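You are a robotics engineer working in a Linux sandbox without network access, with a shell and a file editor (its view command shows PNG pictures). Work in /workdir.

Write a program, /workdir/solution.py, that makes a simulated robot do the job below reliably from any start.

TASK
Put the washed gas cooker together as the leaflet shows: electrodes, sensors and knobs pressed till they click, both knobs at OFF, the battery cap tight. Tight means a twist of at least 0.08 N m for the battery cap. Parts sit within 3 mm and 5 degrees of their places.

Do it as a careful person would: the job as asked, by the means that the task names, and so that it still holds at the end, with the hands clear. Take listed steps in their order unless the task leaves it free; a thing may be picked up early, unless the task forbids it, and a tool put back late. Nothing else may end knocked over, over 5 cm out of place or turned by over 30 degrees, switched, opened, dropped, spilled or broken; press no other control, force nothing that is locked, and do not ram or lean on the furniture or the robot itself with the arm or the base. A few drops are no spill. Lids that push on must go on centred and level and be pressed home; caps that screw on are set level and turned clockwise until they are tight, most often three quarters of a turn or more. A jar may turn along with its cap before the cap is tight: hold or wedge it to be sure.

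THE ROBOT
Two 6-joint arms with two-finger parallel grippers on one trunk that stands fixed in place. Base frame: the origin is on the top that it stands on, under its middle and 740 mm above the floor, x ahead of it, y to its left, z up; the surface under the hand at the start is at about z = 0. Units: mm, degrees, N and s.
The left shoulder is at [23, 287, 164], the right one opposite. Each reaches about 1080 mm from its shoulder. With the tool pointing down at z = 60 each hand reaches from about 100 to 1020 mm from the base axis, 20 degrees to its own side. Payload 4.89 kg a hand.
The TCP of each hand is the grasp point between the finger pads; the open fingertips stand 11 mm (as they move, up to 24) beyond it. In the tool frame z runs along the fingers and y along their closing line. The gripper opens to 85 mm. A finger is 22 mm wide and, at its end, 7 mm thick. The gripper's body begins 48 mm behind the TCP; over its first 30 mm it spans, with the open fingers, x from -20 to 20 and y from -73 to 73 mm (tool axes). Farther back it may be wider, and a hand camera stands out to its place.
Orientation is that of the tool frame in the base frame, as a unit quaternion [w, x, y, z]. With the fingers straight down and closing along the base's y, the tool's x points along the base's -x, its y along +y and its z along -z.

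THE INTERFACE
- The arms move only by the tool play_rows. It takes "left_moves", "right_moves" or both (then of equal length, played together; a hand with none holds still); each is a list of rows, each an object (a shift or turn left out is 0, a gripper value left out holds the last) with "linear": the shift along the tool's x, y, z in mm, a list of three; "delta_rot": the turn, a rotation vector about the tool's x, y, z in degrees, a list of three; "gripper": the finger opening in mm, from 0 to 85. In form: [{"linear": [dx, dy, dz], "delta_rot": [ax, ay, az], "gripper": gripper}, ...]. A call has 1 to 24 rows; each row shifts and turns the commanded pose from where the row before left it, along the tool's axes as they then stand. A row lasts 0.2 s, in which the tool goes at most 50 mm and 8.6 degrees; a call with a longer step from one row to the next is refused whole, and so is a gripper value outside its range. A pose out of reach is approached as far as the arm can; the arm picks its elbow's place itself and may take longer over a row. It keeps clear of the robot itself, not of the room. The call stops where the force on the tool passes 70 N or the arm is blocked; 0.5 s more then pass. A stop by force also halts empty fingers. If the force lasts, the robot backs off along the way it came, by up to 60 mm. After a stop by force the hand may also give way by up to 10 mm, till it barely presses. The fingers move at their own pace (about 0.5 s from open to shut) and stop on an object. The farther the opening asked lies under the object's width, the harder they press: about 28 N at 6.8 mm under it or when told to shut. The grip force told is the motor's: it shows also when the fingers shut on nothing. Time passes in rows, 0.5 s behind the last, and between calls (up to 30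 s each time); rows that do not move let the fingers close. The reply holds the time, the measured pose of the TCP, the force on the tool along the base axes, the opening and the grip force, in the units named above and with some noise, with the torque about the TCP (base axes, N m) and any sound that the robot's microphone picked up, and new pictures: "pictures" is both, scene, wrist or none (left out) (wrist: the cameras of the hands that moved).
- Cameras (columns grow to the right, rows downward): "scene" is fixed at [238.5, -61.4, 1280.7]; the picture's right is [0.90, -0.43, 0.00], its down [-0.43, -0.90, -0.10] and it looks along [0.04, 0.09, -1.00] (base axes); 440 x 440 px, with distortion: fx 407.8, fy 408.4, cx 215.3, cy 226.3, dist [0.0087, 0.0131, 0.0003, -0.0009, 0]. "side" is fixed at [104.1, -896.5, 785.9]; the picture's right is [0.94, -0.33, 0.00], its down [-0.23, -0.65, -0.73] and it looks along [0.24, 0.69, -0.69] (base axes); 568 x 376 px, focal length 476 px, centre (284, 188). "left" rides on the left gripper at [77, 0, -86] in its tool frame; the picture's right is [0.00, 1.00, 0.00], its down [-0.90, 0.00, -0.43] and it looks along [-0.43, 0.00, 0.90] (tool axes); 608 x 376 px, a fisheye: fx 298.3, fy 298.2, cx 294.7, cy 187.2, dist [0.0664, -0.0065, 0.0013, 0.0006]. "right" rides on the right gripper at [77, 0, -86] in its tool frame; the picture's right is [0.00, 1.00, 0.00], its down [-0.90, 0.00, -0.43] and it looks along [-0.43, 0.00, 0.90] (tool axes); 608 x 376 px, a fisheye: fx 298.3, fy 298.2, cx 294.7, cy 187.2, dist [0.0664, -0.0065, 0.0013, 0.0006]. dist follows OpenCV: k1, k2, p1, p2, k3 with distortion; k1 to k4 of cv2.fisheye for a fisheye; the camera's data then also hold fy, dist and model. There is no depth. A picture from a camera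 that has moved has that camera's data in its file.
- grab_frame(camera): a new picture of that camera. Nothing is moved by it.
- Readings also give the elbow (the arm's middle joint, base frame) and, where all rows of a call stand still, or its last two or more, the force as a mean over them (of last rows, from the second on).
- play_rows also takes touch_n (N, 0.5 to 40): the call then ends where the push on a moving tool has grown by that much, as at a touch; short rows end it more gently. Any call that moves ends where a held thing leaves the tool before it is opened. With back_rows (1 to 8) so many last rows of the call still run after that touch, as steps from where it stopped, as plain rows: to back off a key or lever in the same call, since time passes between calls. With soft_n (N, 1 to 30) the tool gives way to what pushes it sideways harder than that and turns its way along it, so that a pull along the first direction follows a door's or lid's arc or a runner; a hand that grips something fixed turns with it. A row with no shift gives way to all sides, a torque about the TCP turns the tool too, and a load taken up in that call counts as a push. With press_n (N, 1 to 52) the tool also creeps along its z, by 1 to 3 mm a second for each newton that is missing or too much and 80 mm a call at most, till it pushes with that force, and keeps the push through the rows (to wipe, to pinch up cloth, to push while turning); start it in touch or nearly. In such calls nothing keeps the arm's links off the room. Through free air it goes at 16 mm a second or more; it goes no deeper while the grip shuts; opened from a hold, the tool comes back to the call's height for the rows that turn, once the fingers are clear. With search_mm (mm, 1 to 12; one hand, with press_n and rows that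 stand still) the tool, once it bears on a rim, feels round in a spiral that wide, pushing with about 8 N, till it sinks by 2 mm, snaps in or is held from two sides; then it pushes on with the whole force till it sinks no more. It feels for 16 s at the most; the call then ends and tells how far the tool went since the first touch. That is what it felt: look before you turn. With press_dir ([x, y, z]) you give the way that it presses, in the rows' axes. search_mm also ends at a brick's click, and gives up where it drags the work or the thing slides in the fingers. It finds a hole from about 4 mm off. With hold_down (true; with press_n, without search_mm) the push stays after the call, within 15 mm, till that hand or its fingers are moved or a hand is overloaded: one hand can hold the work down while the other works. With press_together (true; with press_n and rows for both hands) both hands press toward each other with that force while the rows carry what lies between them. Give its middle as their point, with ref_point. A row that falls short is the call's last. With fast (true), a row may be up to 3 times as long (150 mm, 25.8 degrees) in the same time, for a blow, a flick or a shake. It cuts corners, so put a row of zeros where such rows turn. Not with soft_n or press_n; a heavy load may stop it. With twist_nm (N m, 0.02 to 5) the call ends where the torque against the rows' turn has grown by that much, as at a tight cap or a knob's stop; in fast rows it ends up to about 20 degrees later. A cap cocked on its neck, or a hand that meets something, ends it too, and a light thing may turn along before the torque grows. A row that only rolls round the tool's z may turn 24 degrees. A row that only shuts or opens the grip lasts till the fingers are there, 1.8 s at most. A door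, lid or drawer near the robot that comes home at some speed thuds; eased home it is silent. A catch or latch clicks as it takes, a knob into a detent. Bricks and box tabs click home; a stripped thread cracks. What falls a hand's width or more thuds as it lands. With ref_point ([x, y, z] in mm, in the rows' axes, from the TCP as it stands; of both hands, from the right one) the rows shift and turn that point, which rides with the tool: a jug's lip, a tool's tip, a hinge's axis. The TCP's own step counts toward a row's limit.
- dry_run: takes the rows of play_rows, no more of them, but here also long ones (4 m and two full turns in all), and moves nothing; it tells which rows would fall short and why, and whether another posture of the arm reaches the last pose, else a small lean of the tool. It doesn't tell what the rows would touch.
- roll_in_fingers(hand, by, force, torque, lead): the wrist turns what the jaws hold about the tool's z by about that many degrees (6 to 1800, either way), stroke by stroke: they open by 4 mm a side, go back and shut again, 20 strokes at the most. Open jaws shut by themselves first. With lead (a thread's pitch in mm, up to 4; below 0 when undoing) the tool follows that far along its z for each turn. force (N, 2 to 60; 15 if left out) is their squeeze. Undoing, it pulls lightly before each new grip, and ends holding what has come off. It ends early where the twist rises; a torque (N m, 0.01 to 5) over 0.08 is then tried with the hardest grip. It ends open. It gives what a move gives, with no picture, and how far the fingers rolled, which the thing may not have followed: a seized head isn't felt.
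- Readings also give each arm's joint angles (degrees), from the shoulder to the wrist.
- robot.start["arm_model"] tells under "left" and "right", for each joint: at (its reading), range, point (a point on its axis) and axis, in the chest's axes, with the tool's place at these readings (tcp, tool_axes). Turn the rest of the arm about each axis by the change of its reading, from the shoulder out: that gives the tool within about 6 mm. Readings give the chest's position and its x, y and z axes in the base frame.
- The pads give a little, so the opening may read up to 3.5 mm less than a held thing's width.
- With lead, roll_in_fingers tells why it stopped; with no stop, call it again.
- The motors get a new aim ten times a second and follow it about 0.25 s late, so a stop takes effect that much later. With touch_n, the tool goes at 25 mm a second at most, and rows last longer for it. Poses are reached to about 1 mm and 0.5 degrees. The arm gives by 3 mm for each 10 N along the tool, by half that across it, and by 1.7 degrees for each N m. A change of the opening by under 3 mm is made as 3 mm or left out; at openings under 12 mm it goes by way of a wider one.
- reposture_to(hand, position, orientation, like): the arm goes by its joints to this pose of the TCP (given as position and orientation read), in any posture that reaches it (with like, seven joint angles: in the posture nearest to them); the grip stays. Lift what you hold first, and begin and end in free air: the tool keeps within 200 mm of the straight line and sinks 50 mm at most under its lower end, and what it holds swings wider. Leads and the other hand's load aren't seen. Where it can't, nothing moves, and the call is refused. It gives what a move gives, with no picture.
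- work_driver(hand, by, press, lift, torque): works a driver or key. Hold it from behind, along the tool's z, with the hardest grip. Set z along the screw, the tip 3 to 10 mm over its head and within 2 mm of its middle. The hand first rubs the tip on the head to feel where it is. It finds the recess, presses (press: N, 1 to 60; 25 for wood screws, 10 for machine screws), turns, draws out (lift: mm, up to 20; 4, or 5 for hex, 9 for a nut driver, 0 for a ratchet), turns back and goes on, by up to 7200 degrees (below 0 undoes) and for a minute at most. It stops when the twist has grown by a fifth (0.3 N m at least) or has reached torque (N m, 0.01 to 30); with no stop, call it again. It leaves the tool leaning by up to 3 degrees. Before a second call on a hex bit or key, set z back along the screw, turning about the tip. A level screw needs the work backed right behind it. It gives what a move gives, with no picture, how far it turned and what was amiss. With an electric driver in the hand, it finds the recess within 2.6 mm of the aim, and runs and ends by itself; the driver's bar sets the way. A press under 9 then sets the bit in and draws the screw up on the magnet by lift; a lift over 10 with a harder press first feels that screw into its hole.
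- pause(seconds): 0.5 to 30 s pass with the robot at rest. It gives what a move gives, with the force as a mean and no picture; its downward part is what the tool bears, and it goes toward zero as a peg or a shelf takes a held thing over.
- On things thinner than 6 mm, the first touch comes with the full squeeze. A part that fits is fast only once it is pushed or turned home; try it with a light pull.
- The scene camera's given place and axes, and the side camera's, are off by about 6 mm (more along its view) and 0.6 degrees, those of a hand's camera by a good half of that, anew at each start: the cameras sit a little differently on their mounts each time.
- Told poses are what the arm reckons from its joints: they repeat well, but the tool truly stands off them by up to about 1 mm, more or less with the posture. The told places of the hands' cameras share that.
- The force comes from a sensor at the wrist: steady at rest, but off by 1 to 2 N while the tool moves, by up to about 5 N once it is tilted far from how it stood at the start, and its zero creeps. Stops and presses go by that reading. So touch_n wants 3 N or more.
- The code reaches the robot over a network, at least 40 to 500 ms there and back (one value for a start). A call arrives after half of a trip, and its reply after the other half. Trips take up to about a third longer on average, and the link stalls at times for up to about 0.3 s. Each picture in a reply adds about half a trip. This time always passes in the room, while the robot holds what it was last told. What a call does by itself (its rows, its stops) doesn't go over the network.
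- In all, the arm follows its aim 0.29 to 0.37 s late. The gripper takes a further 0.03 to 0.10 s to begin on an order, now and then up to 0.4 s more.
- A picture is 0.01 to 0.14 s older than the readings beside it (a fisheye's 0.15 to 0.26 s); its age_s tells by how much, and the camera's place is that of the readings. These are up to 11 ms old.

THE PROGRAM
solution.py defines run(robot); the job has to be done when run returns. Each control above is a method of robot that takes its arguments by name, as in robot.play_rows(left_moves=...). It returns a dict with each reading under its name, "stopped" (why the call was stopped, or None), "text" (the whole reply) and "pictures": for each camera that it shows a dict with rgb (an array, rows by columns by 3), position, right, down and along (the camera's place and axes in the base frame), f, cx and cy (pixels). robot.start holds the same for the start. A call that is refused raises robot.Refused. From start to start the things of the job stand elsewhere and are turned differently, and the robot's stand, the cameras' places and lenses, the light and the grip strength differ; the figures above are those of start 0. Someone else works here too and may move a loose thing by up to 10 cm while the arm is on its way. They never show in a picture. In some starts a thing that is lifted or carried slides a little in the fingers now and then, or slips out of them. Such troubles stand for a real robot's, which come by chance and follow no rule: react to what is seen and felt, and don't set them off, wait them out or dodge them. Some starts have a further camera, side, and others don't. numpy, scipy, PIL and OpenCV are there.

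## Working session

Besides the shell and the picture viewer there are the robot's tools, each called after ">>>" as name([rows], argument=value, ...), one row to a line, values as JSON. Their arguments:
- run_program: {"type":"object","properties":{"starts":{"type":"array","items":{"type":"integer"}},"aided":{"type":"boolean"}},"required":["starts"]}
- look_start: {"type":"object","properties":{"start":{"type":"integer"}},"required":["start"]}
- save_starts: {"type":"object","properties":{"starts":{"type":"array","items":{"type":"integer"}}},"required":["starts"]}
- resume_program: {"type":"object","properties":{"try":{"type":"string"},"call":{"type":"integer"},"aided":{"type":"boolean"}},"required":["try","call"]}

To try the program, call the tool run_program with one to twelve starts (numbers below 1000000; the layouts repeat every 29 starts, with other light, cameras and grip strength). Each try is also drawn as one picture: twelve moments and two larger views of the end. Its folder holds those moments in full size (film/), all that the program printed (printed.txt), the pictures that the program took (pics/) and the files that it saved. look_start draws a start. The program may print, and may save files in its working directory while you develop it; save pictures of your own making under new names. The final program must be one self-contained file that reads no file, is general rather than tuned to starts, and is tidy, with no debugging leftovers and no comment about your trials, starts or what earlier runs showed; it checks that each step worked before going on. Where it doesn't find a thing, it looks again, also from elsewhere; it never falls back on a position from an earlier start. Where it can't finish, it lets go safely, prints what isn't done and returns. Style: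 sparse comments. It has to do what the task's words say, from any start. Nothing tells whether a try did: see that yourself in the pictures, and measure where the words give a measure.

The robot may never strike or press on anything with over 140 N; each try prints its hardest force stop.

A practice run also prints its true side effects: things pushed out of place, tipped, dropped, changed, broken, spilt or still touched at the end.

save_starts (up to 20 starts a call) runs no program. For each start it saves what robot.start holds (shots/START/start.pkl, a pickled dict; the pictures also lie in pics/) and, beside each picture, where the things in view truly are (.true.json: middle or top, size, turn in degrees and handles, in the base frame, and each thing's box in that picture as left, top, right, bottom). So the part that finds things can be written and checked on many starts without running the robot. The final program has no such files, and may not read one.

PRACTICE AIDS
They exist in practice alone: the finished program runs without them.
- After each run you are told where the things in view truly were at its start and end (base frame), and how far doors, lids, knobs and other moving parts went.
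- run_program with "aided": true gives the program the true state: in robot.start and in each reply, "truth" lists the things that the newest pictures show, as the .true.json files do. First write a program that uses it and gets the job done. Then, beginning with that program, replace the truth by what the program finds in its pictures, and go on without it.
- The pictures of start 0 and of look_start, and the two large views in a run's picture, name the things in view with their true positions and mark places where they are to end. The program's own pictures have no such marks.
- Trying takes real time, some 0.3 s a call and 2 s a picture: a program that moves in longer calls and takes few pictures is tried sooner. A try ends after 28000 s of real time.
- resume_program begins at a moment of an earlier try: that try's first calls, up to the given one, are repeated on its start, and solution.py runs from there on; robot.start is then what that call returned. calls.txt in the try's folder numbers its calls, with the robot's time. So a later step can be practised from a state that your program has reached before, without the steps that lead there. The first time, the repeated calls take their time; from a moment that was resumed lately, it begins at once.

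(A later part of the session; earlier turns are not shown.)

View /tmp/a.png

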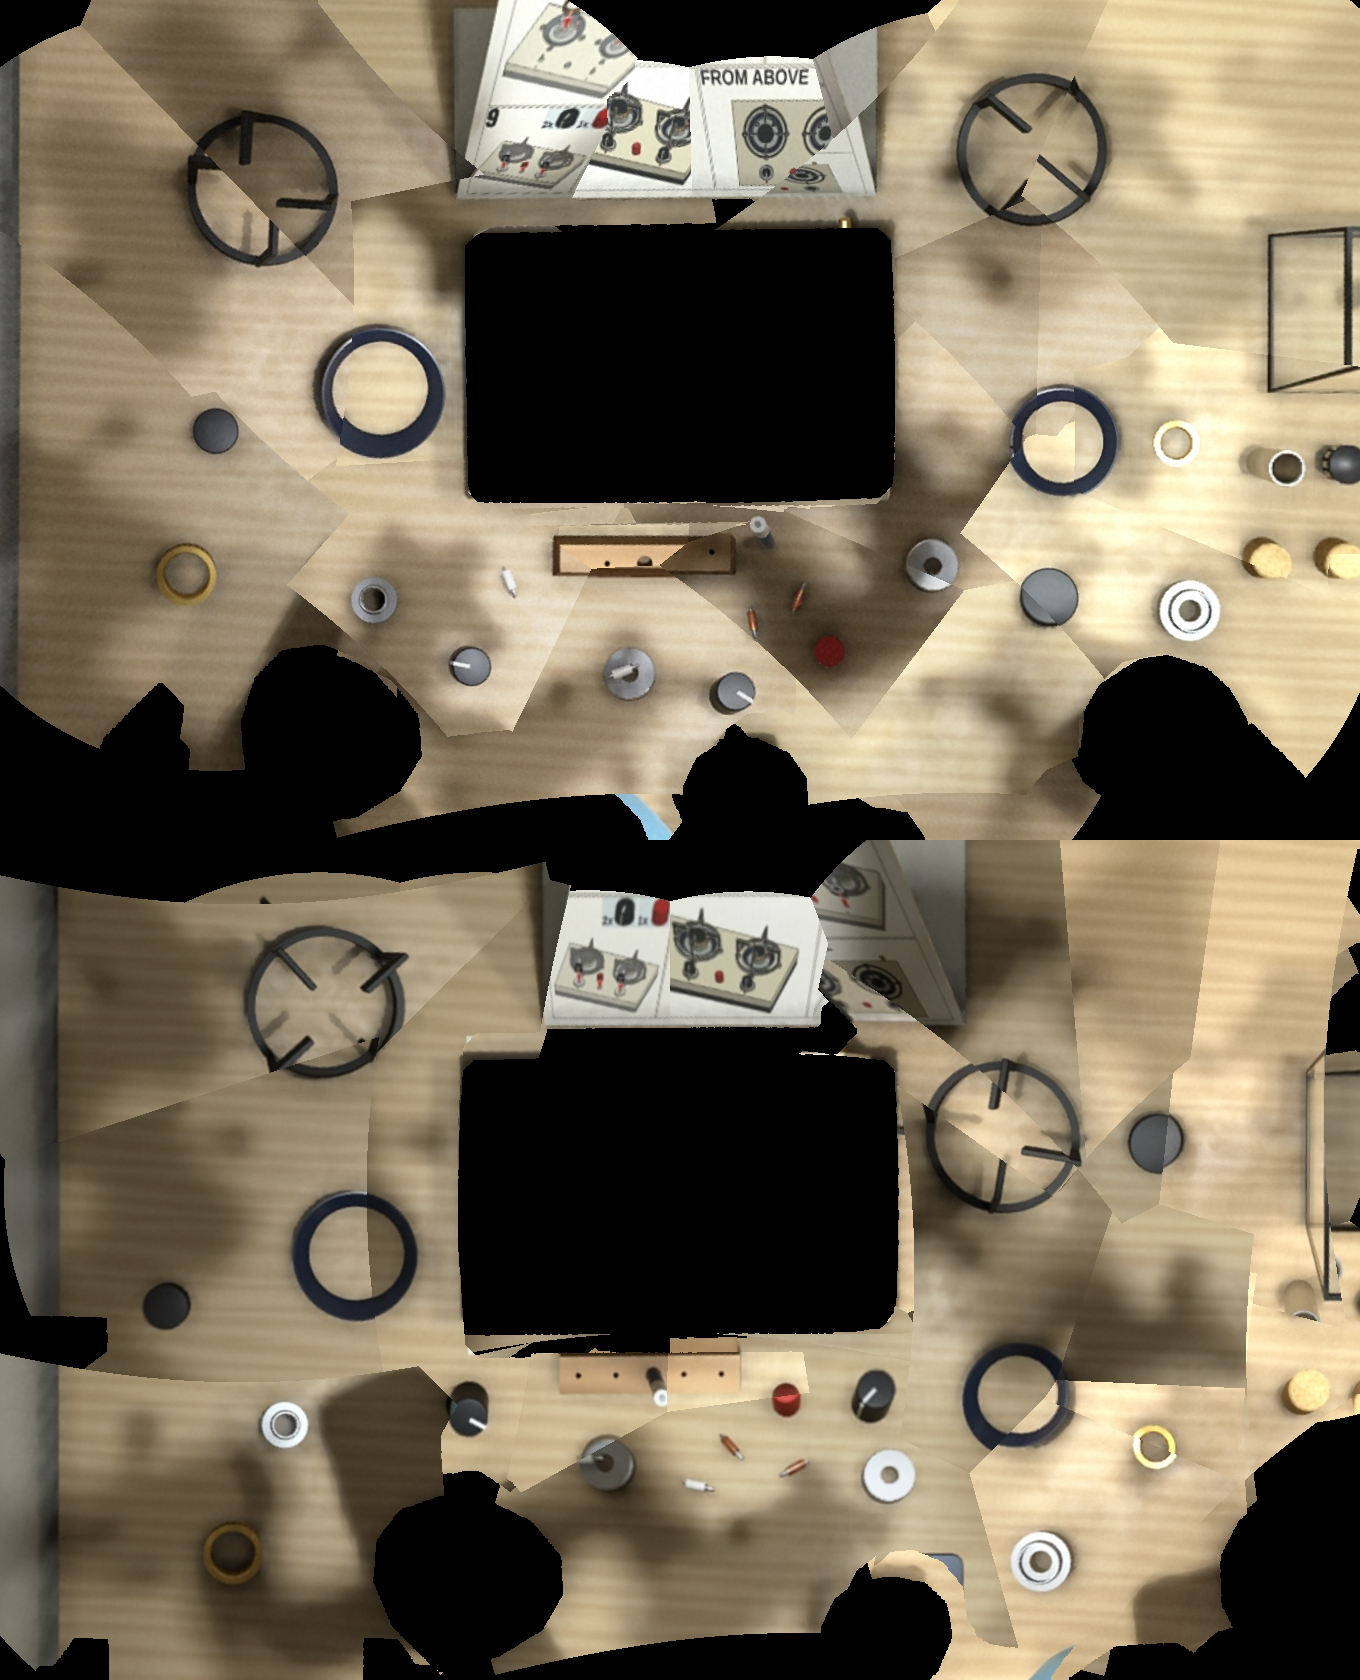

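```bash
cd /workdir && ls . src dev data runs && wc -l src/*.py dev/*.py && cat build.sh && cat src/a_geom.py src/b_arm.py
```

```text
.:
__pycache__
build.sh
data
dev
mont.py
pics
runs
shots
solution.py
src
start0
v

data:
0.pkl
1.pkl
10.pkl
11.pkl
12.pkl
13.pkl
2.pkl
20.pkl
3.pkl
4.pkl
5.pkl
6.pkl
7.pkl
8.pkl
9.pkl

dev:
base0.py
body.pkl
e1.py
e2.py
e3.py
e4.py
e5.py
exp_common.py
geo.py
known0.py
load.py
m_body.py
m_parts.py
m_parts2.py
mkdata.py
mounts0.pkl
selfhits.pkl
spy.py
sv.py
t1.py
t10.py
t11.py
t12.py
t13.py
t14.py
t15.py
t16.py
t17.py
t2.py
t3.py
t4.py
t5.py
t6.py
t7.py
t8.py
t9.py
t_fk.py

runs:
003_start0
004_start0
005_start0
006_start0
007_start0
008_start0
009_start0
010_start0
011_start0
012_start0
013_start0
014_start0
014_start20
014_start8
014_start9
015_start1
015_start10
015_start11
015_start12
015_start13
015_start2
015_start3
015_start4
015_start5
015_start6
015_start7
015_start9

src:
a_geom.py
b_arm.py
c_view.py
d_parts.py
e_find.py
f_hand.py
g_job.py
    90 src/a_geom.py
   195 src/b_arm.py
   188 src/c_view.py
   256 src/d_parts.py
   158 src/e_find.py
   122 src/f_hand.py
   225 src/g_job.py
    45 dev/base0.py
    15 dev/e1.py
    55 dev/e2.py
    17 dev/e3.py
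    29 dev/e4.py
    10 dev/e5.py
    37 dev/exp_common.py
    33 dev/geo.py
     9 dev/known0.py
   109 dev/load.py
    26 dev/m_body.py
    25 dev/m_parts.py
    35 dev/m_parts2.py
     6 dev/mkdata.py
    18 dev/spy.py
    98 dev/sv.py
    22 dev/t1.py
     9 dev/t10.py
    36 dev/t11.py
     7 dev/t12.py
    12 dev/t13.py
    25 dev/t14.py
    20 dev/t15.py
    10 dev/t16.py
     8 dev/t17.py
    17 dev/t2.py
    10 dev/t3.py
    26 dev/t4.py
     8 dev/t5.py
    14 dev/t6.py
     8 dev/t7.py
     7 dev/t8.py
    12 dev/t9.py
     8 dev/t_fk.py
  2060 total
#!/bin/bash
cd /workdir; cat src/*.py "$@" > solution.py; python3 -m py_compile solution.py
"""Puts the washed gas cooker together, step by step as its leaflet shows. Units: mm, degrees, N."""
import itertools
from dataclasses import dataclass, field

import cv2
import numpy as np
from scipy.spatial.transform import Rotation

X, Y, Z = np.eye(3)


class Trouble(Exception):
    """A step did not work out."""


# ---------------------------------------------------------------- frames

def frame(position=(0, 0, 0), rotvec=(0, 0, 0)):
    T = np.eye(4)
    T[:3, :3] = cv2.Rodrigues(np.radians(np.asarray(rotvec, float)))[0]
    T[:3, 3] = position
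    return T


def shift(x=0, y=0, z=0):
    return frame((x, y, z))


def turn(axis, angle):
    return frame(rotvec=axis * angle)


def upright(x, y, z=0, yaw=0):
    return frame((x, y, z), Z * yaw)


def inverse(T):
    out = np.eye(4)
    out[:3, :3] = T[:3, :3].T
    out[:3, 3] = -T[:3, :3].T @ T[:3, 3]
    return out


def apply(T, points):
    return np.asarray(points, float) @ T[:3, :3].T + T[:3, 3]


def rotvec_of(T):
    return Rotation.from_matrix(T[:3, :3]).as_rotvec(degrees=True)


def heading_of(vector):
    return np.degrees(np.arctan2(vector[1], vector[0]))


def tilt_of(T):
    return np.degrees(np.arccos(np.clip(T[2, 2], -1, 1)))


def wrap(angle, period=360):
    return (angle + period / 2) % period - period / 2


def norm(v, axis=-1):
    return np.linalg.norm(v, axis=axis)


def gap(A, B):
    """Distance and angle between two poses."""
    D = inverse(A) @ B
    return norm(D[:3, 3]), norm(rotvec_of(D))


def between(A, B, share, turn_share=None):
    D = inverse(A) @ B
    return A @ frame(D[:3, 3] * share, rotvec_of(D) * (share if turn_share is None else turn_share))


def line(A, B, step, angle=6):
    far, turned = gap(A, B)
    n = int(max(1, np.ceil(far / step), np.ceil(turned / angle)))
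    return [between(A, B, (i + 1) / n) for i in range(n)]


def compass(angles):
    a = np.radians(np.asarray(angles, float))
    return np.stack([np.cos(a), np.sin(a), 0 * a], -1)


DOWN = turn(Y, 180)


# ---------------------------------------------------------------- the arms and the room round them

CAMERA_IN_HAND = np.array([77., 0, -86])
MAST = np.array([[0, 0, 15, 57], [35, 0, 65, 42], [-45, 0, 65, 55], [0, 0, 65, 50]]
                + [[-10, 0, z, 34] for z in range(110, 800, 35)], float)


def fingertip(width):
    """How far the fingertips stand beyond the TCP."""
    return np.sqrt(57.15 ** 2 - (width / 2 - 5) ** 2) - 32.9


def hand_balls(width):
    """The hand as balls (x, y, z, radius) in the tool frame."""
    tip, half = fingertip(width), width / 2
    balls = [(0, 0, -108, 44), (82, 0, -98, 24), (55, 0, -116, 16), (-44, 0, -100, 26)]
    for s in (-1, 1):
        balls += [(0, s * 22, -70, 26), (0, s * 50, -62, 24), (0, s * (half / 2 + 30), tip / 2 - 52, 22),
                  (0, s * (half + 15), tip - 48, 20), (0, s * (half + 8), tip - 27, 9),
                  (0, s * (half + 8), tip - 13, 6)]
        balls += [(x, s * (half + y), tip - z, 0) for x in (-11, -5.5, 0, 5.5, 11)
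                  for y, z in ((0, 0), (7, 0), (0, 11), (7, 11), (3.5, 24))]
    return np.array(balls, float)


class Arm:
    """Kinematics of one arm, elbow up. The left arm is the mirror image of the right one."""
    SHOULDER, UPPER, FORE, SIDE, WRIST, TOOL = 138, 425, 392.2, 134, 100, 242

    def __init__(self, model, chest):
        self.base = np.array(model['point'][0]) + chest
        self.mirror = np.array([1, np.sign(model['axis'][0][2]), 1])
        self.low, self.high = np.delete(np.array(model['range']), 2, 0).T + [[4], [-4]]
        self.low[[2, 4]], self.high[[2, 4]] = (12, 22), (156, 158)
        self.column = np.array([[*self.base[:2], z, r] for z, r in ((10, 77), (60, 66), (115, 63), (175, 63))])

    def _links(self, Q):
        a = np.radians(np.atleast_2d(Q)).T[:, :, None]
        zero = 0 * a[0]
        ahead = np.hstack([np.cos(a[0]), np.sin(a[0]), zero])
        side = np.hstack([-np.sin(a[0]), np.cos(a[0]), zero])
        upper, fore, wrist, under = (np.sin(t) * ahead + np.cos(t) * Z for t in (
            a[1], a[1] + a[2], a[1] + a[2] - a[3] + np.pi / 2, a[1] + a[2] - a[3] + np.pi))
        z = np.sin(a[4]) * under + np.cos(a[4]) * side
        x = -np.cos(a[5]) * wrist + np.sin(a[5]) * np.cross(z, -wrist)
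        side, upper, fore, wrist, x, z = (v * self.mirror for v in (side, upper, fore, wrist, x, z))
        T = np.tile(np.eye(4), (len(x), 1, 1))
        T[:, :3, :3] = np.stack([x, np.cross(z, x), z], -1)
        T[:, :3, 3] = (self.base + self.UPPER * upper + self.FORE * fore + self.SIDE * side
                       + self.WRIST * wrist + self.TOOL * z)
        return T, side, upper, fore, wrist, z

    def tool(self, q):
        return self._links(q)[0][0]

    def joints(self, T):
        """The joint angles for a tool pose, or None."""
        x, z = T[:3, 0] * self.mirror, T[:3, 2] * self.mirror
        v = (T[:3, 3] - self.base) * self.mirror - self.TOOL * z
        reach = np.hypot(v[0], v[1])
        if reach < self.SIDE + 45:
            return None
        q0 = np.arctan2(v[1], v[0]) - np.arcsin(self.SIDE / reach)
        ahead, side = np.array([np.cos(q0), np.sin(q0), 0]), np.array([-np.sin(q0), np.cos(q0), 0])
        pitch = np.arctan2(-z @ ahead, -z[2])
        wrist = np.cos(pitch) * ahead - np.sin(pitch) * Z
        u, w = v @ ahead - self.WRIST * np.cos(pitch), v[2] + self.WRIST * np.sin(pitch)
        cos_elbow = (u * u + w * w - self.UPPER ** 2 - self.FORE ** 2) / (2 * self.UPPER * self.FORE)
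        if abs(cos_elbow) >= 1:
            return None
        q2 = np.arccos(cos_elbow)
        q1 = np.arctan2(u, w) - np.arctan2(self.FORE * np.sin(q2), self.UPPER + self.FORE * cos_elbow)
        q = np.degrees([q0, q1, q2, q1 + q2 - pitch, np.arccos(np.clip(z @ side, -1, 1)),
                        np.arctan2(x @ np.cross(z, -wrist), -x @ wrist)])
        q[0] = wrap(q[0])
        return q if np.all((q > self.low) & (q < self.high)) else None

    def balls(self, Q, tool_balls):
        """Balls of the upper arm, of the forearm and wrist, and of the hand, for each row of Q."""
        T, side, upper, fore, wrist, z = self._links(Q)
        elbow = self.base + self.UPPER * upper
        bend = elbow + self.FORE * fore
        cross = bend + self.SIDE * side + self.WRIST * wrist
        near = [(self.base + 70 * side, 62), (self.base + self.SHOULDER * side, 68)]
        near += [(self.base + self.SHOULDER * side + t * upper, 56) for t in np.arange(60, 400, 60)]
        near += [(elbow + t * side, r) for t, r in ((self.SHOULDER, 68), (70, 62), (7, 64))]
        far = [(elbow + 7 * side + t * fore, 44) for t in np.arange(70, 380, 50)]
        far += [(bend + t * side, 50) for t in (0, 60, self.SIDE)]
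        far += [(cross + t * wrist, 46) for t in (-118, -50)] + [(cross + t * z, 46) for t in (-18, 30, 85)]
        groups = [np.stack([np.column_stack([p, np.full(len(p), r)]) for p, r in g], 1) for g in (near, far)]
        hand = np.repeat(tool_balls[None], len(T), 0)
        hand[..., :3] = np.einsum('nij,kj->nki', T[:, :3, :3], tool_balls[:, :3]) + T[:, None, :3, 3]
        return groups + [hand]


def ball_gap(a, b):
    """Smallest gap between two sets of balls, for each leading index."""
    p, q = a[..., :3], np.swapaxes(b[..., :3], -1, -2)
    squares = (p * p).sum(-1, keepdims=True) + (q * q).sum(-2, keepdims=True) - 2 * p @ q
    return (np.sqrt(np.abs(squares)) - a[..., :, None, 3] - b[..., None, :, 3]).min((-1, -2))


def solid_gap(beside, above):
    return np.hypot(np.maximum(beside, 0), np.maximum(above, 0)) + np.minimum(np.maximum(beside, above), 0)


@dataclass
class Room:
    """Obstacles: posts (x, y, bore, radius, top), convex blocks (planes, top) and balls."""
    posts: np.ndarray
    blocks: list
    balls: np.ndarray

    def clearance(self, balls, landing=False, floor=True):
        """At a landing the pads' corners (balls of no size) may come close to what is under them."""
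        p, r = balls[..., :3], balls[..., 3]
        stretch = np.where(landing & (r == 0), 30, 1)
        d = p[..., 2] * stretch if floor else np.full(r.shape, np.inf)
        for planes, top in self.blocks:
            d = np.minimum(d, solid_gap((p @ planes[:, :3].T - planes[:, 3]).max(-1), (p[..., 2] - top) * stretch))
        for x, y, bore, radius, top in self.posts:
            near = (p[..., 2] - r < top + 30) & (np.abs(p[..., 1] - y) - r < radius + 60)
            if near.any():
                radial = np.hypot(*(p[near][:, :2] - [x, y]).T)
                radial = np.maximum(radial - radius, (bore or -99) - radial)
                d[near] = np.minimum(d[near], solid_gap(radial, (p[near][:, 2] - top) * stretch[near]))
        large = r.reshape(-1, r.shape[-1])[0] > 0
        others = ball_gap(balls[..., large | (np.arange(len(large)) % 4 == 0), :], self.balls)
        return np.minimum((d - r).min(-1), others - 4)


def block(T, top, *planes):
    """A convex obstacle from its top and planes (normal, point) given in the frame T."""
    normals = [T[:3, :3] @ n / norm(n) for n, _ in planes]
    return np.array([[*n, n @ apply(T, p)] for n, (_, p) in zip(normals, planes)]), top


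def arm_clearance(arm, Q, tool_balls, room, landing=False):
    """How far the arm stays from the room and from itself, for each row of Q."""
    near, far, hand = arm.balls(Q, tool_balls)
    own = np.concatenate([near[:, :8], np.repeat(arm.column[None], len(near), 0)], 1)
    links = np.concatenate([near, far], 1)
    links[..., 3] += 8
    links[:, :4, 2] += 90  # nothing on the table reaches up to a shoulder
    return np.min([room.clearance(links), room.clearance(hand, landing), ball_gap(hand, own) - 22,
                   ball_gap(far[:, 5:], own) - 20, ball_gap(hand[:, 1:4], far[:, :9]) - 12], 0)


def joint_path(stations, step=3.0):
    out = [stations[0]]
    for a, b in zip(stations, stations[1:]):
        n = int(np.ceil(np.abs((b - a) * [1.5, 1.2, 1, 0.7, 0.7, 0.45]).max() / step + 1e-6))
        out += [a + (b - a) * (i + 1) / n for i in range(n)]
    return np.array(out)


def plan_path(arm, start, goal, clearance, rng):
    """Joint-space stations from start to goal that keep clear, or None."""
    ends = clearance(np.array([start, goal]))

    def free(stations, margin):
        Q = joint_path(stations)
        allowed = np.minimum(margin, np.minimum(*(end - 1 + 1.5 * np.abs(Q - q).max(1)
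                                                  for end, q in zip(ends, (start, goal)))))
        return np.all(clearance(Q) >= allowed)

    def lifted(q, height):
        T = arm.tool(q)
        top = arm.joints(shift(z=max(0, height - T[2, 3])) @ T)
        return q if top is None else top

    for margin, height in itertools.product((20, 9), (0, 120, 160, 200, 250, 320, 400)):
        stations = [start, lifted(start, height), lifted(goal, height), goal]
        if free(stations, margin):
            return stations
    trees = [[[start]], [[goal]]]
    for i in range(500):
        mine, other = trees[i % 2], trees[1 - i % 2]
        aim = start + (goal - start) * rng.uniform() + rng.normal(0, [30, 25, 20, 30, 15, 40])
        aim = np.clip(aim, arm.low, arm.high)
        trail = min(mine, key=lambda t: norm(t[-1] - aim))
        aim = trail[-1] + (aim - trail[-1]) * min(1, 35 / norm(aim - trail[-1]))
        if arm.joints(arm.tool(aim)) is None or not free([trail[-1], aim], 10):
            continue
        mine.append(trail + [aim])
        back = min(other, key=lambda t: norm(t[-1] - aim))
        if free([aim, back[-1]], 10):
            stations = (mine[-1] + back[::-1])[::1 - 2 * (i % 2)]
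            for k in range(len(stations) - 2, 0, -1):
                if free([stations[k - 1], stations[k + 1]], 10):
                    del stations[k]
            return stations
    return None
```

```bash
cd /workdir && cat src/c_view.py src/d_parts.py
```

```text
# ---------------------------------------------------------------- pictures

def sample(image, uv):
    flat = np.asarray(uv, np.float32).reshape(-1, 1, 2) if np.ndim(uv) != 3 else uv.astype(np.float32)
    return cv2.remap(image, flat, None, cv2.INTER_LINEAR).reshape(np.shape(uv)[:-1] + image.shape[2:])


def hue_of(rgb):
    """Redness and yellowness as log ratios: shadows hardly change them."""
    logs = np.log(rgb + 10)
    return logs[..., :2] - logs[..., 1:]


class View:
    """A picture with its camera. The mount is a small correction of the camera's told pose."""

    def __init__(self, picture, mount=np.zeros(6), tool=None):
        self.rgb = picture['rgb'].astype(np.float32)
        self.told = np.eye(4)
        self.told[:3] = np.column_stack([picture[k] for k in ('right', 'down', 'along', 'position')])
        self.focal = np.array([picture['f'], picture.get('fy', picture['f'])])
        self.centre = np.array([picture['cx'], picture['cy']])
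        self.fisheye = picture.get('model') == 'fisheye'
        self.dist = np.array(picture.get('dist', np.zeros(5)), float)
        self.tool = tool
        self.free = np.zeros(self.rgb.shape[:2], np.uint8)
        self.free[4:-4, 4:-4] = 1
        self.remount(mount)

    def remount(self, mount):
        self.pose = self.told @ frame(mount[:3], mount[3:])
        self.eye = self.pose[:3, 3]

    def project(self, points):
        x, y, z = np.moveaxis((points - self.eye) @ self.pose[:3, :3], -1, 0)
        k, r = self.dist, np.hypot(x, y) + 1e-9
        angle = np.minimum(np.arctan2(r, z), 1.4 if self.fisheye else 1.1)
        if self.fisheye:
            s = angle * np.polyval([*k[::-1], 1], angle ** 2) / r
            a, b = x * s, y * s
        else:
            a, b, r2 = x * np.tan(angle) / r, y * np.tan(angle) / r, np.tan(angle) ** 2
            s = np.polyval([k[4], k[1], k[0], 1], r2)
            a, b = (a * s + 2 * k[2] * a * b + k[3] * (r2 + 2 * a * a),
                    b * s + 2 * k[3] * a * b + k[2] * (r2 + 2 * b * b))
        return np.stack([a, b], -1) * self.focal + self.centre

    def shows(self, points):
        return sample(self.free * np.float32(1), self.project(points)) > 0.99

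    def hide_balls(self, balls):
        for ball, uv in zip(balls, self.project(balls[:, :3])):
            v = ball[:3] - self.eye
            if v @ self.pose[:3, 2] > 0 and norm(v) > 1.3 * ball[3]:
                a = np.cross(v, self.pose[:3, 1] + 1e-3)
                rim = compass(np.arange(0, 360, 30))[:, :2] @ [a / norm(a), np.cross(v, a) / norm(v) / norm(a)]
                self.hide(ball[:3] + rim * ball[3] * 1.08)

    def hide(self, points):
        cv2.fillConvexPoly(self.free, cv2.convexHull(self.project(points).round().astype(np.int32)), 0)

    def hide_fingers(self, width):
        tip, half = fingertip(width), width / 2
        for s in (-1, 1):
            pad = [(x, y, z) for x in (-12, 12) for y in (half - 1, half + 8.5) for z in (tip + 1, tip - 38)]
            back = [(x, y, z) for x in (-8, 8) for y in (half + 6, half + 16) for z in (tip - 5, tip - 38)]
            links = [(x, y, z) for x in (-21, 21) for y, z in (
                (half - 1, tip - 37), (half + 36, tip - 37), (78, -62), (60, -90), (2, -90), (2, -55))]
            for corners in (pad, back, links):
                self.hide(apply(self.tool, np.array(corners) * [1, s, 1]))


# ---------------------------------------------------------------- fitting shapes to the edges in pictures

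def circle(radius, z, centre=(0, 0), count=None):
    """Edge points with their tangents, as rows of six."""
    out = compass(np.linspace(0, 360, count or int(np.clip(radius * 3, 20, 96)), endpoint=False))
    return np.hstack([out * radius + [*centre, z], np.cross(Z, out)])


def segment(a, b, pitch=3.0):
    a, b = np.array(a, float), np.array(b, float)
    n = int(max(2, norm(b - a) / pitch))
    return np.hstack([a + np.outer((np.arange(n) + 0.5) / n, b - a), np.tile((b - a) / norm(b - a), (n, 1))])


def moved(T, edges):
    return np.hstack([apply(T, edges[:, :3]), edges[:, 3:] @ T[:3, :3].T])


class Shape:
    """A solid of revolution about z, given by its profile of (radius, z), counter-clockwise."""

    def __init__(self, *profile):
        self.profile = p = np.array(profile, float)
        self.radius, self.height = p.max(0)
        self.bore = p[:, 0].min()
        grid = np.stack(np.meshgrid(np.arange(0, self.radius + 1, 0.25), np.arange(-1, self.height + 1, 0.25)), -1)
        outline = np.vstack([p, p[::-1] * [-1, 1]] if self.bore == 0 else [p]).astype(np.float32)
        self.solid = np.array([[cv2.pointPolygonTest(outline, tuple(q), True) > 0.15 for q in row] for row in grid])
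        before, after = p - np.roll(p, 1, 0), np.roll(p, -1, 0) - p
        convex = (before[:, 0] * after[:, 1] > before[:, 1] * after[:, 0]) & (p[:, 0] > 0)
        self.circles = np.vstack([circle(r, z) for r, z in p[convex]])
        self.walls = [(r, z, dr / dz, dz) for (r, z), (dr, dz) in zip(p, after) if dz > 4 and abs(dr) < dz / 8 and r]

    def posts(self, foot):
        steps = [(r, z) for r, z in self.profile if np.all(self.profile >= [r, z], 1).sum() == 1]
        return [(*foot[:2], self.bore * (self.bore > 30), r, foot[2] + z) for r, z in steps]

    def covers(self, points):
        column = np.minimum(np.hypot(points[..., 0], points[..., 1]) * 4 + 0.5, self.solid.shape[1] - 1)
        row = np.clip(points[..., 2] * 4 + 4.5, 0, self.solid.shape[0] - 1)
        return self.solid[row.astype(int), column.astype(int)]

    def in_sight(self, points, eye):
        rays = (eye - points) / norm(eye - points)[:, None]
        steps = np.arange(1, min(2 * self.radius + self.height, self.height / (abs(rays[:, 2]).min() + 0.01)), 1.2)
        return ~self.covers(points[:, None] + steps[:, None] * rays[:, None]).any(1)

    def edges(self, eye):
        """The rims and flanks that an eye sees."""
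        edges, away = [self.circles], np.hypot(*eye[:2])
        for r, z, taper, height in self.walls:
            if away > r + 0.15 * abs(eye[2]):
                half = np.degrees(np.arccos(np.clip((r + taper * (eye[2] - z)) / away, -1, 1)))
                for out in compass(heading_of(eye) + np.array([half, -half])):
                    edges.append(segment(*(out * (r + taper * h) + Z * (z + h) for h in (0.7, height - 0.7)), 1.2))
        edges = np.vstack(edges)
        return edges[self.in_sight(edges[:, :3], eye)]


def seek_edges(view, points, tangents, span):
    """Looks across each expected edge; gives pixel, normal, offset of the edge found, and a weight."""
    uv = view.project(points)
    along = view.project(points + 0.5 * tangents) - uv
    along /= norm(along)[:, None] + 1e-9
    normal = along[:, ::-1] * [1, -1]
    steps = np.arange(-span - 1.5, span + 1.6, 0.5)
    lines = uv[:, None] + steps[:, None] * normal[:, None]
    profile = sum(sample(view.rgb, lines + t * along[:, None]) for t in (-1, 0, 1)) / 3
    change = profile[:, 4:] - profile[:, :-4]
    level = profile.mean((1, 2))[:, None] + 40
    slope = np.sqrt((change ** 2).mean(-1) + 3 * change.var(-1)) / level
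    steps = steps[2:-2]
    peak = (slope[:, 1:-1] >= slope[:, 2:]) & (slope[:, 1:-1] >= slope[:, :-2])
    merit = peak * slope[:, 1:-1] ** 0.7 * np.exp(-0.8 * (steps[1:-1] / span) ** 2)
    i, rows = merit.argmax(1) + 1, np.arange(len(uv))
    a, b, c = slope[rows, i - 1], slope[rows, i], slope[rows, i + 1]
    offset = steps[i] + 0.25 * np.clip((c - a) / (2 * b - a - c + 1e-6), -1, 1)
    seen = sample(view.free * np.float32(1), uv) > 0.99
    seen &= sample(view.free * np.float32(1), uv + offset[:, None] * normal) > 0.99
    return uv, normal, offset, seen * (merit.max(1) > 0) * b ** 2 / (b ** 2 + 0.06 ** 2), seen


def fit(views, edges, pose_of, start, loose, spans=(5, 3, 2, 1.5, 1.5), prepare=None):
    """Fits parameters so that edges(eye), placed at pose_of(x), meet the edges in the pictures.

    Gives the parameters, the share of the visible edges that were met, and the share that was visible."""
    start, loose = np.array(start, float), np.array(loose, float)
    x = start.copy()

    def pixels(x, shapes):
        if prepare:
            prepare(x)
        return np.vstack([v.project(apply(pose_of(x), s[:, :3])) for v, s in zip(views, shapes)])

    for span in spans:
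        T = pose_of(x)
        shapes = [edges(apply(inverse(T), v.eye)) for v in views]
        found = [seek_edges(v, apply(T, s[:, :3]), s[:, 3:] @ T[:3, :3].T, span) for v, s in zip(views, shapes)]
        uv, normal, offset, weight, seen = (np.concatenate(f) for f in zip(*found))
        J = np.stack([((pixels(x + d, shapes) - uv) * normal).sum(1) / 0.05 for d in np.eye(len(x)) * 0.05], 1)
        step, prior = np.zeros(len(x)), (0.7 / loose) ** 2
        for scale in (1, 0.5, 0.3, 0.3):
            w = weight / (1 + ((offset - J @ step) / (scale * span)) ** 2) ** 2
            step = np.linalg.solve(J.T * w @ J + np.diag(prior), J.T * w @ offset + prior * (start - x))
        x = x + step
        pixels(x, shapes)
    met = weight * (np.abs(offset - J @ step) < 1)
    return x, met.sum() / max(seen.sum(), 1), seen.mean()


def refine(views, edges, T, loose, spans=(5, 3, 2, 1.5, 1.5)):
    """Fits a pose; loose tells how far it may be off along and about its own axes."""
    x, met, seen = fit(views, edges, lambda x: T @ frame(x[:3], x[3:]), np.zeros(6), np.maximum(loose, 1e-3), spans)
    return T @ frame(x[:3], x[3:]), met, seen


# ---------------------------------------------------------------- the cooker and its parts
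# The cooker's frame lies in the middle of its plate, x to the rear, y to the left.

def tube(bore, radius, height):
    return Shape((bore, 0), (radius, 0), (radius, height), (bore, height))


def facing(yaw, lean=0.0, roll=0.0):
    """A hand that points down. Its camera trails the heading yaw; a positive lean lifts the camera."""
    return turn(Z, yaw) @ turn(X, roll) @ turn(Y, lean) @ DOWN


@dataclass
class Hold:
    """A way to grip a part: the tool's pose in the part's frame."""
    pose: np.ndarray
    width: float
    opening: float
    cost: float = 0


@dataclass(eq=False)
class Kind:
    """A round part. The fingers reach down its widest wall to the height reach."""
    name: str
    colour: str
    shape: Shape
    reach: float
    entry: float
    push: float = 0
    turns = np.arange(0, 360, 15)
    look_back = 55
    round = True

    def edges(self, eye):
        return self.shape.edges(eye)

    def outline(self, eye):
        edges = self.edges(eye)
        return edges[edges[:, 2] > 0.45 * self.shape.height] if eye[2] > 100 else edges

    def skin(self, eye):
        """Points on the surface that show the part's colour."""
        p = self.shape.profile
        areas = (p[:, 0] ** 2 - np.roll(p[:, 0], -1) ** 2)
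        return circle(*(p + np.roll(p, -1, 0))[areas.argmax()] / 2, count=24)[:, :3]

    def holds(self, thing):
        width, holds = 2 * self.shape.radius, []
        for lean in (0, 12, 22, 32, 42, -12, -22, -32):
            corner = np.sign(lean) * np.interp(abs(lean), (0, 12, 22), (0, 3, 7))
            drop = (11 - abs(corner)) * np.sin(np.radians(abs(lean)))
            pose = shift(z=self.reach + drop) @ facing(0, lean) @ shift(x=corner, z=-fingertip(width))
            holds.append(Hold(pose, width, min(width + 13, 85), abs(lean) / 4 + 12 * (lean != 0 and self in (KNOB, BATTERY_CAP))))
        return holds

    def posts(self, T):
        if tilt_of(T) < 20:
            return self.shape.posts(T[:3, 3])
        spots = apply(T, np.outer(np.linspace(0.1, 0.9, 6) * self.shape.height, Z))
        return [(x, y, 0, self.shape.radius, z + self.shape.radius) for x, y, z in spots]

    def hull(self):
        r, h = self.shape.radius, self.shape.height
        return np.vstack([circle(r, z, count=int(max(4, r / 2)))[:, :3] for z in (0, h)])


class SpillRing(Kind):
    """Too wide for the jaws; it hangs level when the pads lie flat on its sloping wall."""
    look_back = 85

    def holds(self, thing):
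        pose = shift(y=-(self.shape.bore + 9.8), z=9.1) @ facing(0, roll=41) @ shift(z=-fingertip(5))
        return [Hold(pose, 5, 12.5)]


class PanSupport(Kind):
    """A ring with four fins; it is gripped by one of them."""
    turns = np.arange(0, 360, 90)
    look_back = 120
    round = False

    def skin(self, eye):
        return super().skin(eye) + 10.5 * Z

    def edges(self, eye):
        edges = [self.shape.edges(eye - 10.5 * Z) + np.r_[10.5 * Z, 0, 0, 0]]
        for yaw in self.turns:
            T = turn(Z, yaw)
            near = 2.55 * np.sign(apply(inverse(T), eye)[1])
            edges.append(moved(T, np.vstack([
                segment((31, -near, 58.3), (75, -near, 58.3)), segment((31, near, 46.8), (65, near, 46.8)),
                segment((30.5, -2, 58.3), (30.5, 2, 58.3), 1.3), segment((75.3, -2, 58.3), (75.3, 2, 58.3), 1.3)])))
        return np.vstack(edges)

    def holds(self, thing):
        return [Hold(turn(Z, 0) @ shift(x=-43, z=self.reach) @ facing(yaw, lean) @ shift(z=-fingertip(5)), 5, 20, cost)
                for yaw, lean, cost in ((0, 0, 0), (180, 0, 2), (0, 20, 5), (0, -20, 5), (180, 20, 6), (180, -20, 6))]

    def posts(self, T):
        fins = apply(T, [out * r for out in compass(self.turns) for r in range(33, 76, 8)])
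        return [(*T[:2, 3], 67, 76, T[2, 3] + 18)] + [(x, y, 0, 4.5, z + 59) for x, y, z in fins]

    def hull(self):
        return np.vstack([circle(76, 10, count=32)[:, :3]] + [compass(self.turns) * 74 + z * Z for z in (0, 58)])


class Rod(Kind):
    """A slim part. Lying (x up), it is gripped with a leaning hand, so that it can be stood up."""

    def holds(self, thing):
        if not thing.lying:
            return super().holds(thing)
        r, holds = self.shape.radius, []
        for lean in (30, 25, 36, 42, 20):
            along = self.reach + min(1.8 * r / np.tan(np.radians(lean)), 19.5)
            pose = shift(0.5 - r, 0, along) @ inverse(LYING) @ facing(180, -lean) @ shift(x=-11, z=-fingertip(2 * r))
            holds.append(Hold(pose, 2 * r, 2 * r + 9, abs(lean - 30) / 3))
        return holds

    def skin(self, eye):
        if abs(eye[2]) > 2 * norm(eye[:2]) or self is BATTERY and eye[2] > 100:
            return circle(self.shape.radius * 0.65, self.shape.height - 1, count=12)[:, :3]
        spots = compass(heading_of(eye) + np.array([-25, 0, 25])) * self.shape.radius
        return np.vstack([spots + Z * share * self.shape.height for share in (0.45, 0.55, 0.65, 0.75)])

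    def shifting_holds(self):
        """Grips that only lift a lying part out of a tight place: across it, by its ends, or askew."""
        r, length, holds = self.shape.radius, self.shape.height, []
        for yaw, lean, aside in itertools.product(range(0, 360, 15), (0, 15, 30, 42), (0, -5, 5)):
            askew = abs(wrap(yaw, 180))
            sin, cos = np.sin(np.radians(askew)), np.cos(np.radians(askew))
            width = 2 * r if askew <= 45 else length * sin
            if lean and (aside or askew > 50):
                continue
            opening = max(2 * r, min(length, 22 / max(cos, 0.1)) * sin + 2 * r * cos * (askew < 70)) + 9
            pose = (shift(0.5 - r, 0, length * (0.56 if askew < 45 else 0.5)) @ inverse(LYING) @ facing(yaw, lean)
                    @ shift(x=aside + 9 * (lean > 0), z=-fingertip(width) - 0.5 * (lean > 0)))
            cost = np.interp(askew, (0, 30, 45, 60, 75, 90), (0, 3, 12, 14, 6, 5)) + lean / 5 + abs(aside) / 2
            holds.append(Hold(pose, width, opening, cost))
        return sorted(holds, key=lambda hold: hold.cost)


class Rack(Kind):
    round = False

    def skin(self, eye):
        return np.array([(x, y, 17.8) for x in (-11, 11) for y in range(-80, 81, 20)])

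    def hull(self):
        return self.edges(Z)[::8, :3]

    def edges(self, eye):
        corners = [(18, 90, 17.8), (-18, 90, 17.8), (-18, -90, 17.8), (18, -90, 17.8)]
        return np.vstack([segment(a, b, 5) for a, b in zip(corners, np.roll(corners, 1, 0))]
                         + [circle(2.5, 17.8, (0, y), 10) for y in (-72, -36, 36, 72)])

    def posts(self, T):
        return [(x, y, 0, 7, 18) for x, y, _ in apply(T, [(x, y, 0) for x in (-11.5, 0, 11.5)
                                                          for y in np.linspace(-84, 84, 21)])]


# Redness, yellowness and lightness against the table's wood: the usual values and their spread.
COLOURS = {'navy': ((-0.17, -0.39, -1.05), (0.06, 0.1, 0.35)), 'black': ((-0.1, -0.19, -0.8), (0.06, 0.08, 0.35)),
           'grey': ((-0.12, -0.21, 0.1), (0.06, 0.08, 0.4)), 'white': ((-0.1, -0.17, 0.3), (0.06, 0.08, 0.3)),
           'brass': ((0.04, 0.26, 0), (0.09, 0.2, 0.45)), 'copper': ((0.2, 0.03, -0.2), (0.1, 0.1, 0.45)),
           'red': ((0.8, -0.1, -0.5), (0.35, 0.2, 0.5)), 'wood': ((0.08, 0.03, 0), (0.08, 0.1, 0.4))}
PLANES = np.array([4, 8, 13, 18, 24, 50, 58, 66, 70, 75, 80, 85, 112, 120])
LYING = turn(Z, 180) @ turn(Y, -90)
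PIN = Shape((0, 0), (2, 0), (2, 9), (4.3, 9), (4.3, 28), (1.2, 28), (1.2, 33), (0, 33))
SENSOR = Rod('flame sensor', 'copper', PIN, 11.5, 9, 20)
ELECTRODE = Rod('spark electrode', 'white', PIN, 11.5, 9, 20)
BATTERY = Rod('battery', 'white', Shape((0, 0), (7, 0), (7, 48.7), (2.5, 48.7), (2.5, 50), (0, 50)), 40, 42)
BATTERY_CAP = Kind('battery cap', 'red', tube(0, 14.1, 23.8), 8, 9)
BEZEL = Kind('knob bezel', 'grey', Shape((9, 0), (26.4, 0), (26.2, 7), (9, 8.1)), 1.2, 9)
KNOB = Kind('gas knob', 'black', Shape((0, 0), (19.1, 0), (17.7, 23.7), (0, 23.7)), 8, 15, 20)
PAN_SUPPORT = PanSupport('pan support', 'black', tube(67.6, 75.5, 7), 43, 8)
RACK = Rack('rack', 'wood', tube(0, 18, 18), 0, 0)


class Burner:
    def __init__(self, size, y, grown):
        self.centre = np.array([40, y, 0])
        g = grown
        self.disc = Shape((0, 0), (38.8 + g, 0), (38.8 + g, 5.1), (10, 6), (10, 15), (8.4, 17), (0, 17))
        self.sockets = [self.centre + compass(a) * (31.45 + g) for a in (-45, 45)]
        self.cups = self.centre + compass([0, 90, 180, 270]) * 72
        self.stem = np.array([-83, y, 0])
        self.spill_ring = SpillRing(f'{size} spill ring', 'navy', Shape(
            (40.25 + g, 1), (46 + g, 0), (55.9 + g, 14.2), (53.5 + g, 14.2)), 0, 42)
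        collar = [(21, 14.7), (20.8, 20.2), (18.2, 20.4), (18.2, 15), (10.9, 15)] if g else [
            (13.5, 14.5), (13.4, 19.8), (11.2, 20)]
        self.head = Kind(f'{size} burner head', 'grey', Shape(
            (10.9, 0), (21.9 + g, 0), (21.9 + g, 14.6), *collar), 3, 12)
        self.flame_ring = Kind(f'{size} flame ring', 'brass', Shape(
            (14.4 + g, 0), (22 + g, 0), (22 + g, 11.5), (15.3 + g, 11)), 2, 7)
        self.cap = Kind(f'{size} burner cap', 'black', Shape(
            (0, 0), (13 + g, 0), (13 + g, 6.5), (22 + g, 6.5), (22 + g, 14), (0, 14)), 7.5, 8)


BURNERS = [Burner('large', 103, 7.05), Burner('small', -103, 0)]
PLATE = np.array([(130, 209.7, 0), (-130, 209.7, 0), (-130, -209.7, 0), (130, -209.7, 0)])
PLATE_HEIGHT = 61.5
SOCKET, CUP, BATTERY_TUBE = tube(2.6, 5.8, 15.4), tube(6.2, 8.2, 6.6), tube(7.7, 10, 8.1)
STEM = Shape((0, 0), (8.35, 0), (8.35, 6.2), (3, 8), (3, 23.5), (0, 23.5))
FITTINGS = [(BATTERY_TUBE, np.array([-83, 0, 0]))] + [
    fitting for b in BURNERS for fitting in [(b.disc, b.centre), (STEM, b.stem)]
    + [(SOCKET, p) for p in b.sockets] + [(CUP, p) for p in b.cups]]


def plate_edges(eye):
    return np.vstack([segment(a, b, 6) for a, b in zip(PLATE, np.roll(PLATE, 1, 0))])


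def cooker_edges(eye):
    return np.vstack([plate_edges(eye)] + [circle(3, 0, (-116.3, b.centre[1])) for b in BURNERS]
                     + [shape.edges(eye - p) + np.r_[p, 0, 0, 0] for shape, p in FITTINGS])


@dataclass(eq=False)
class Seat:
    """Where a part belongs, in the cooker's frame."""
    kind: Kind
    pose: np.ndarray
    thing: object = None


def seats():
    """All places, in the leaflet's order."""
    out = [Seat(kind, frame(b.sockets[i] + 6.5 * Z)) for i, kind in enumerate((SENSOR, ELECTRODE)) for b in BURNERS]
    for name, z in (('spill_ring', 0), ('head', 6), ('flame_ring', 20.6), ('cap', 25.6)):
        out += [Seat(getattr(b, name), frame(b.centre + z * Z)) for b in BURNERS]
    out += [Seat(PAN_SUPPORT, frame(b.centre)) for b in BURNERS]
    out += [Seat(BEZEL, frame(b.stem)) for b in BURNERS] + [Seat(BATTERY, shift(-83, 0, -29.5))]
    return out + [Seat(KNOB, frame(b.stem + 9.6 * Z, 180 * Z)) for b in BURNERS] + [Seat(BATTERY_CAP, shift(-83, 0, 0))]


@dataclass(eq=False)
class Thing:
    kind: Kind
    pose: np.ndarray
    seated: bool = False

    @property
    def lying(self):
        return 50 < tilt_of(self.pose) < 130

    @property
    def middle(self):
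        return apply(self.pose, Z * self.kind.shape.height / 2)

    def turned(self):
        """The poses that look alike, or nearly."""
        return [self.pose] if self.lying else [self.pose @ turn(Z, a) for a in self.kind.turns]
```

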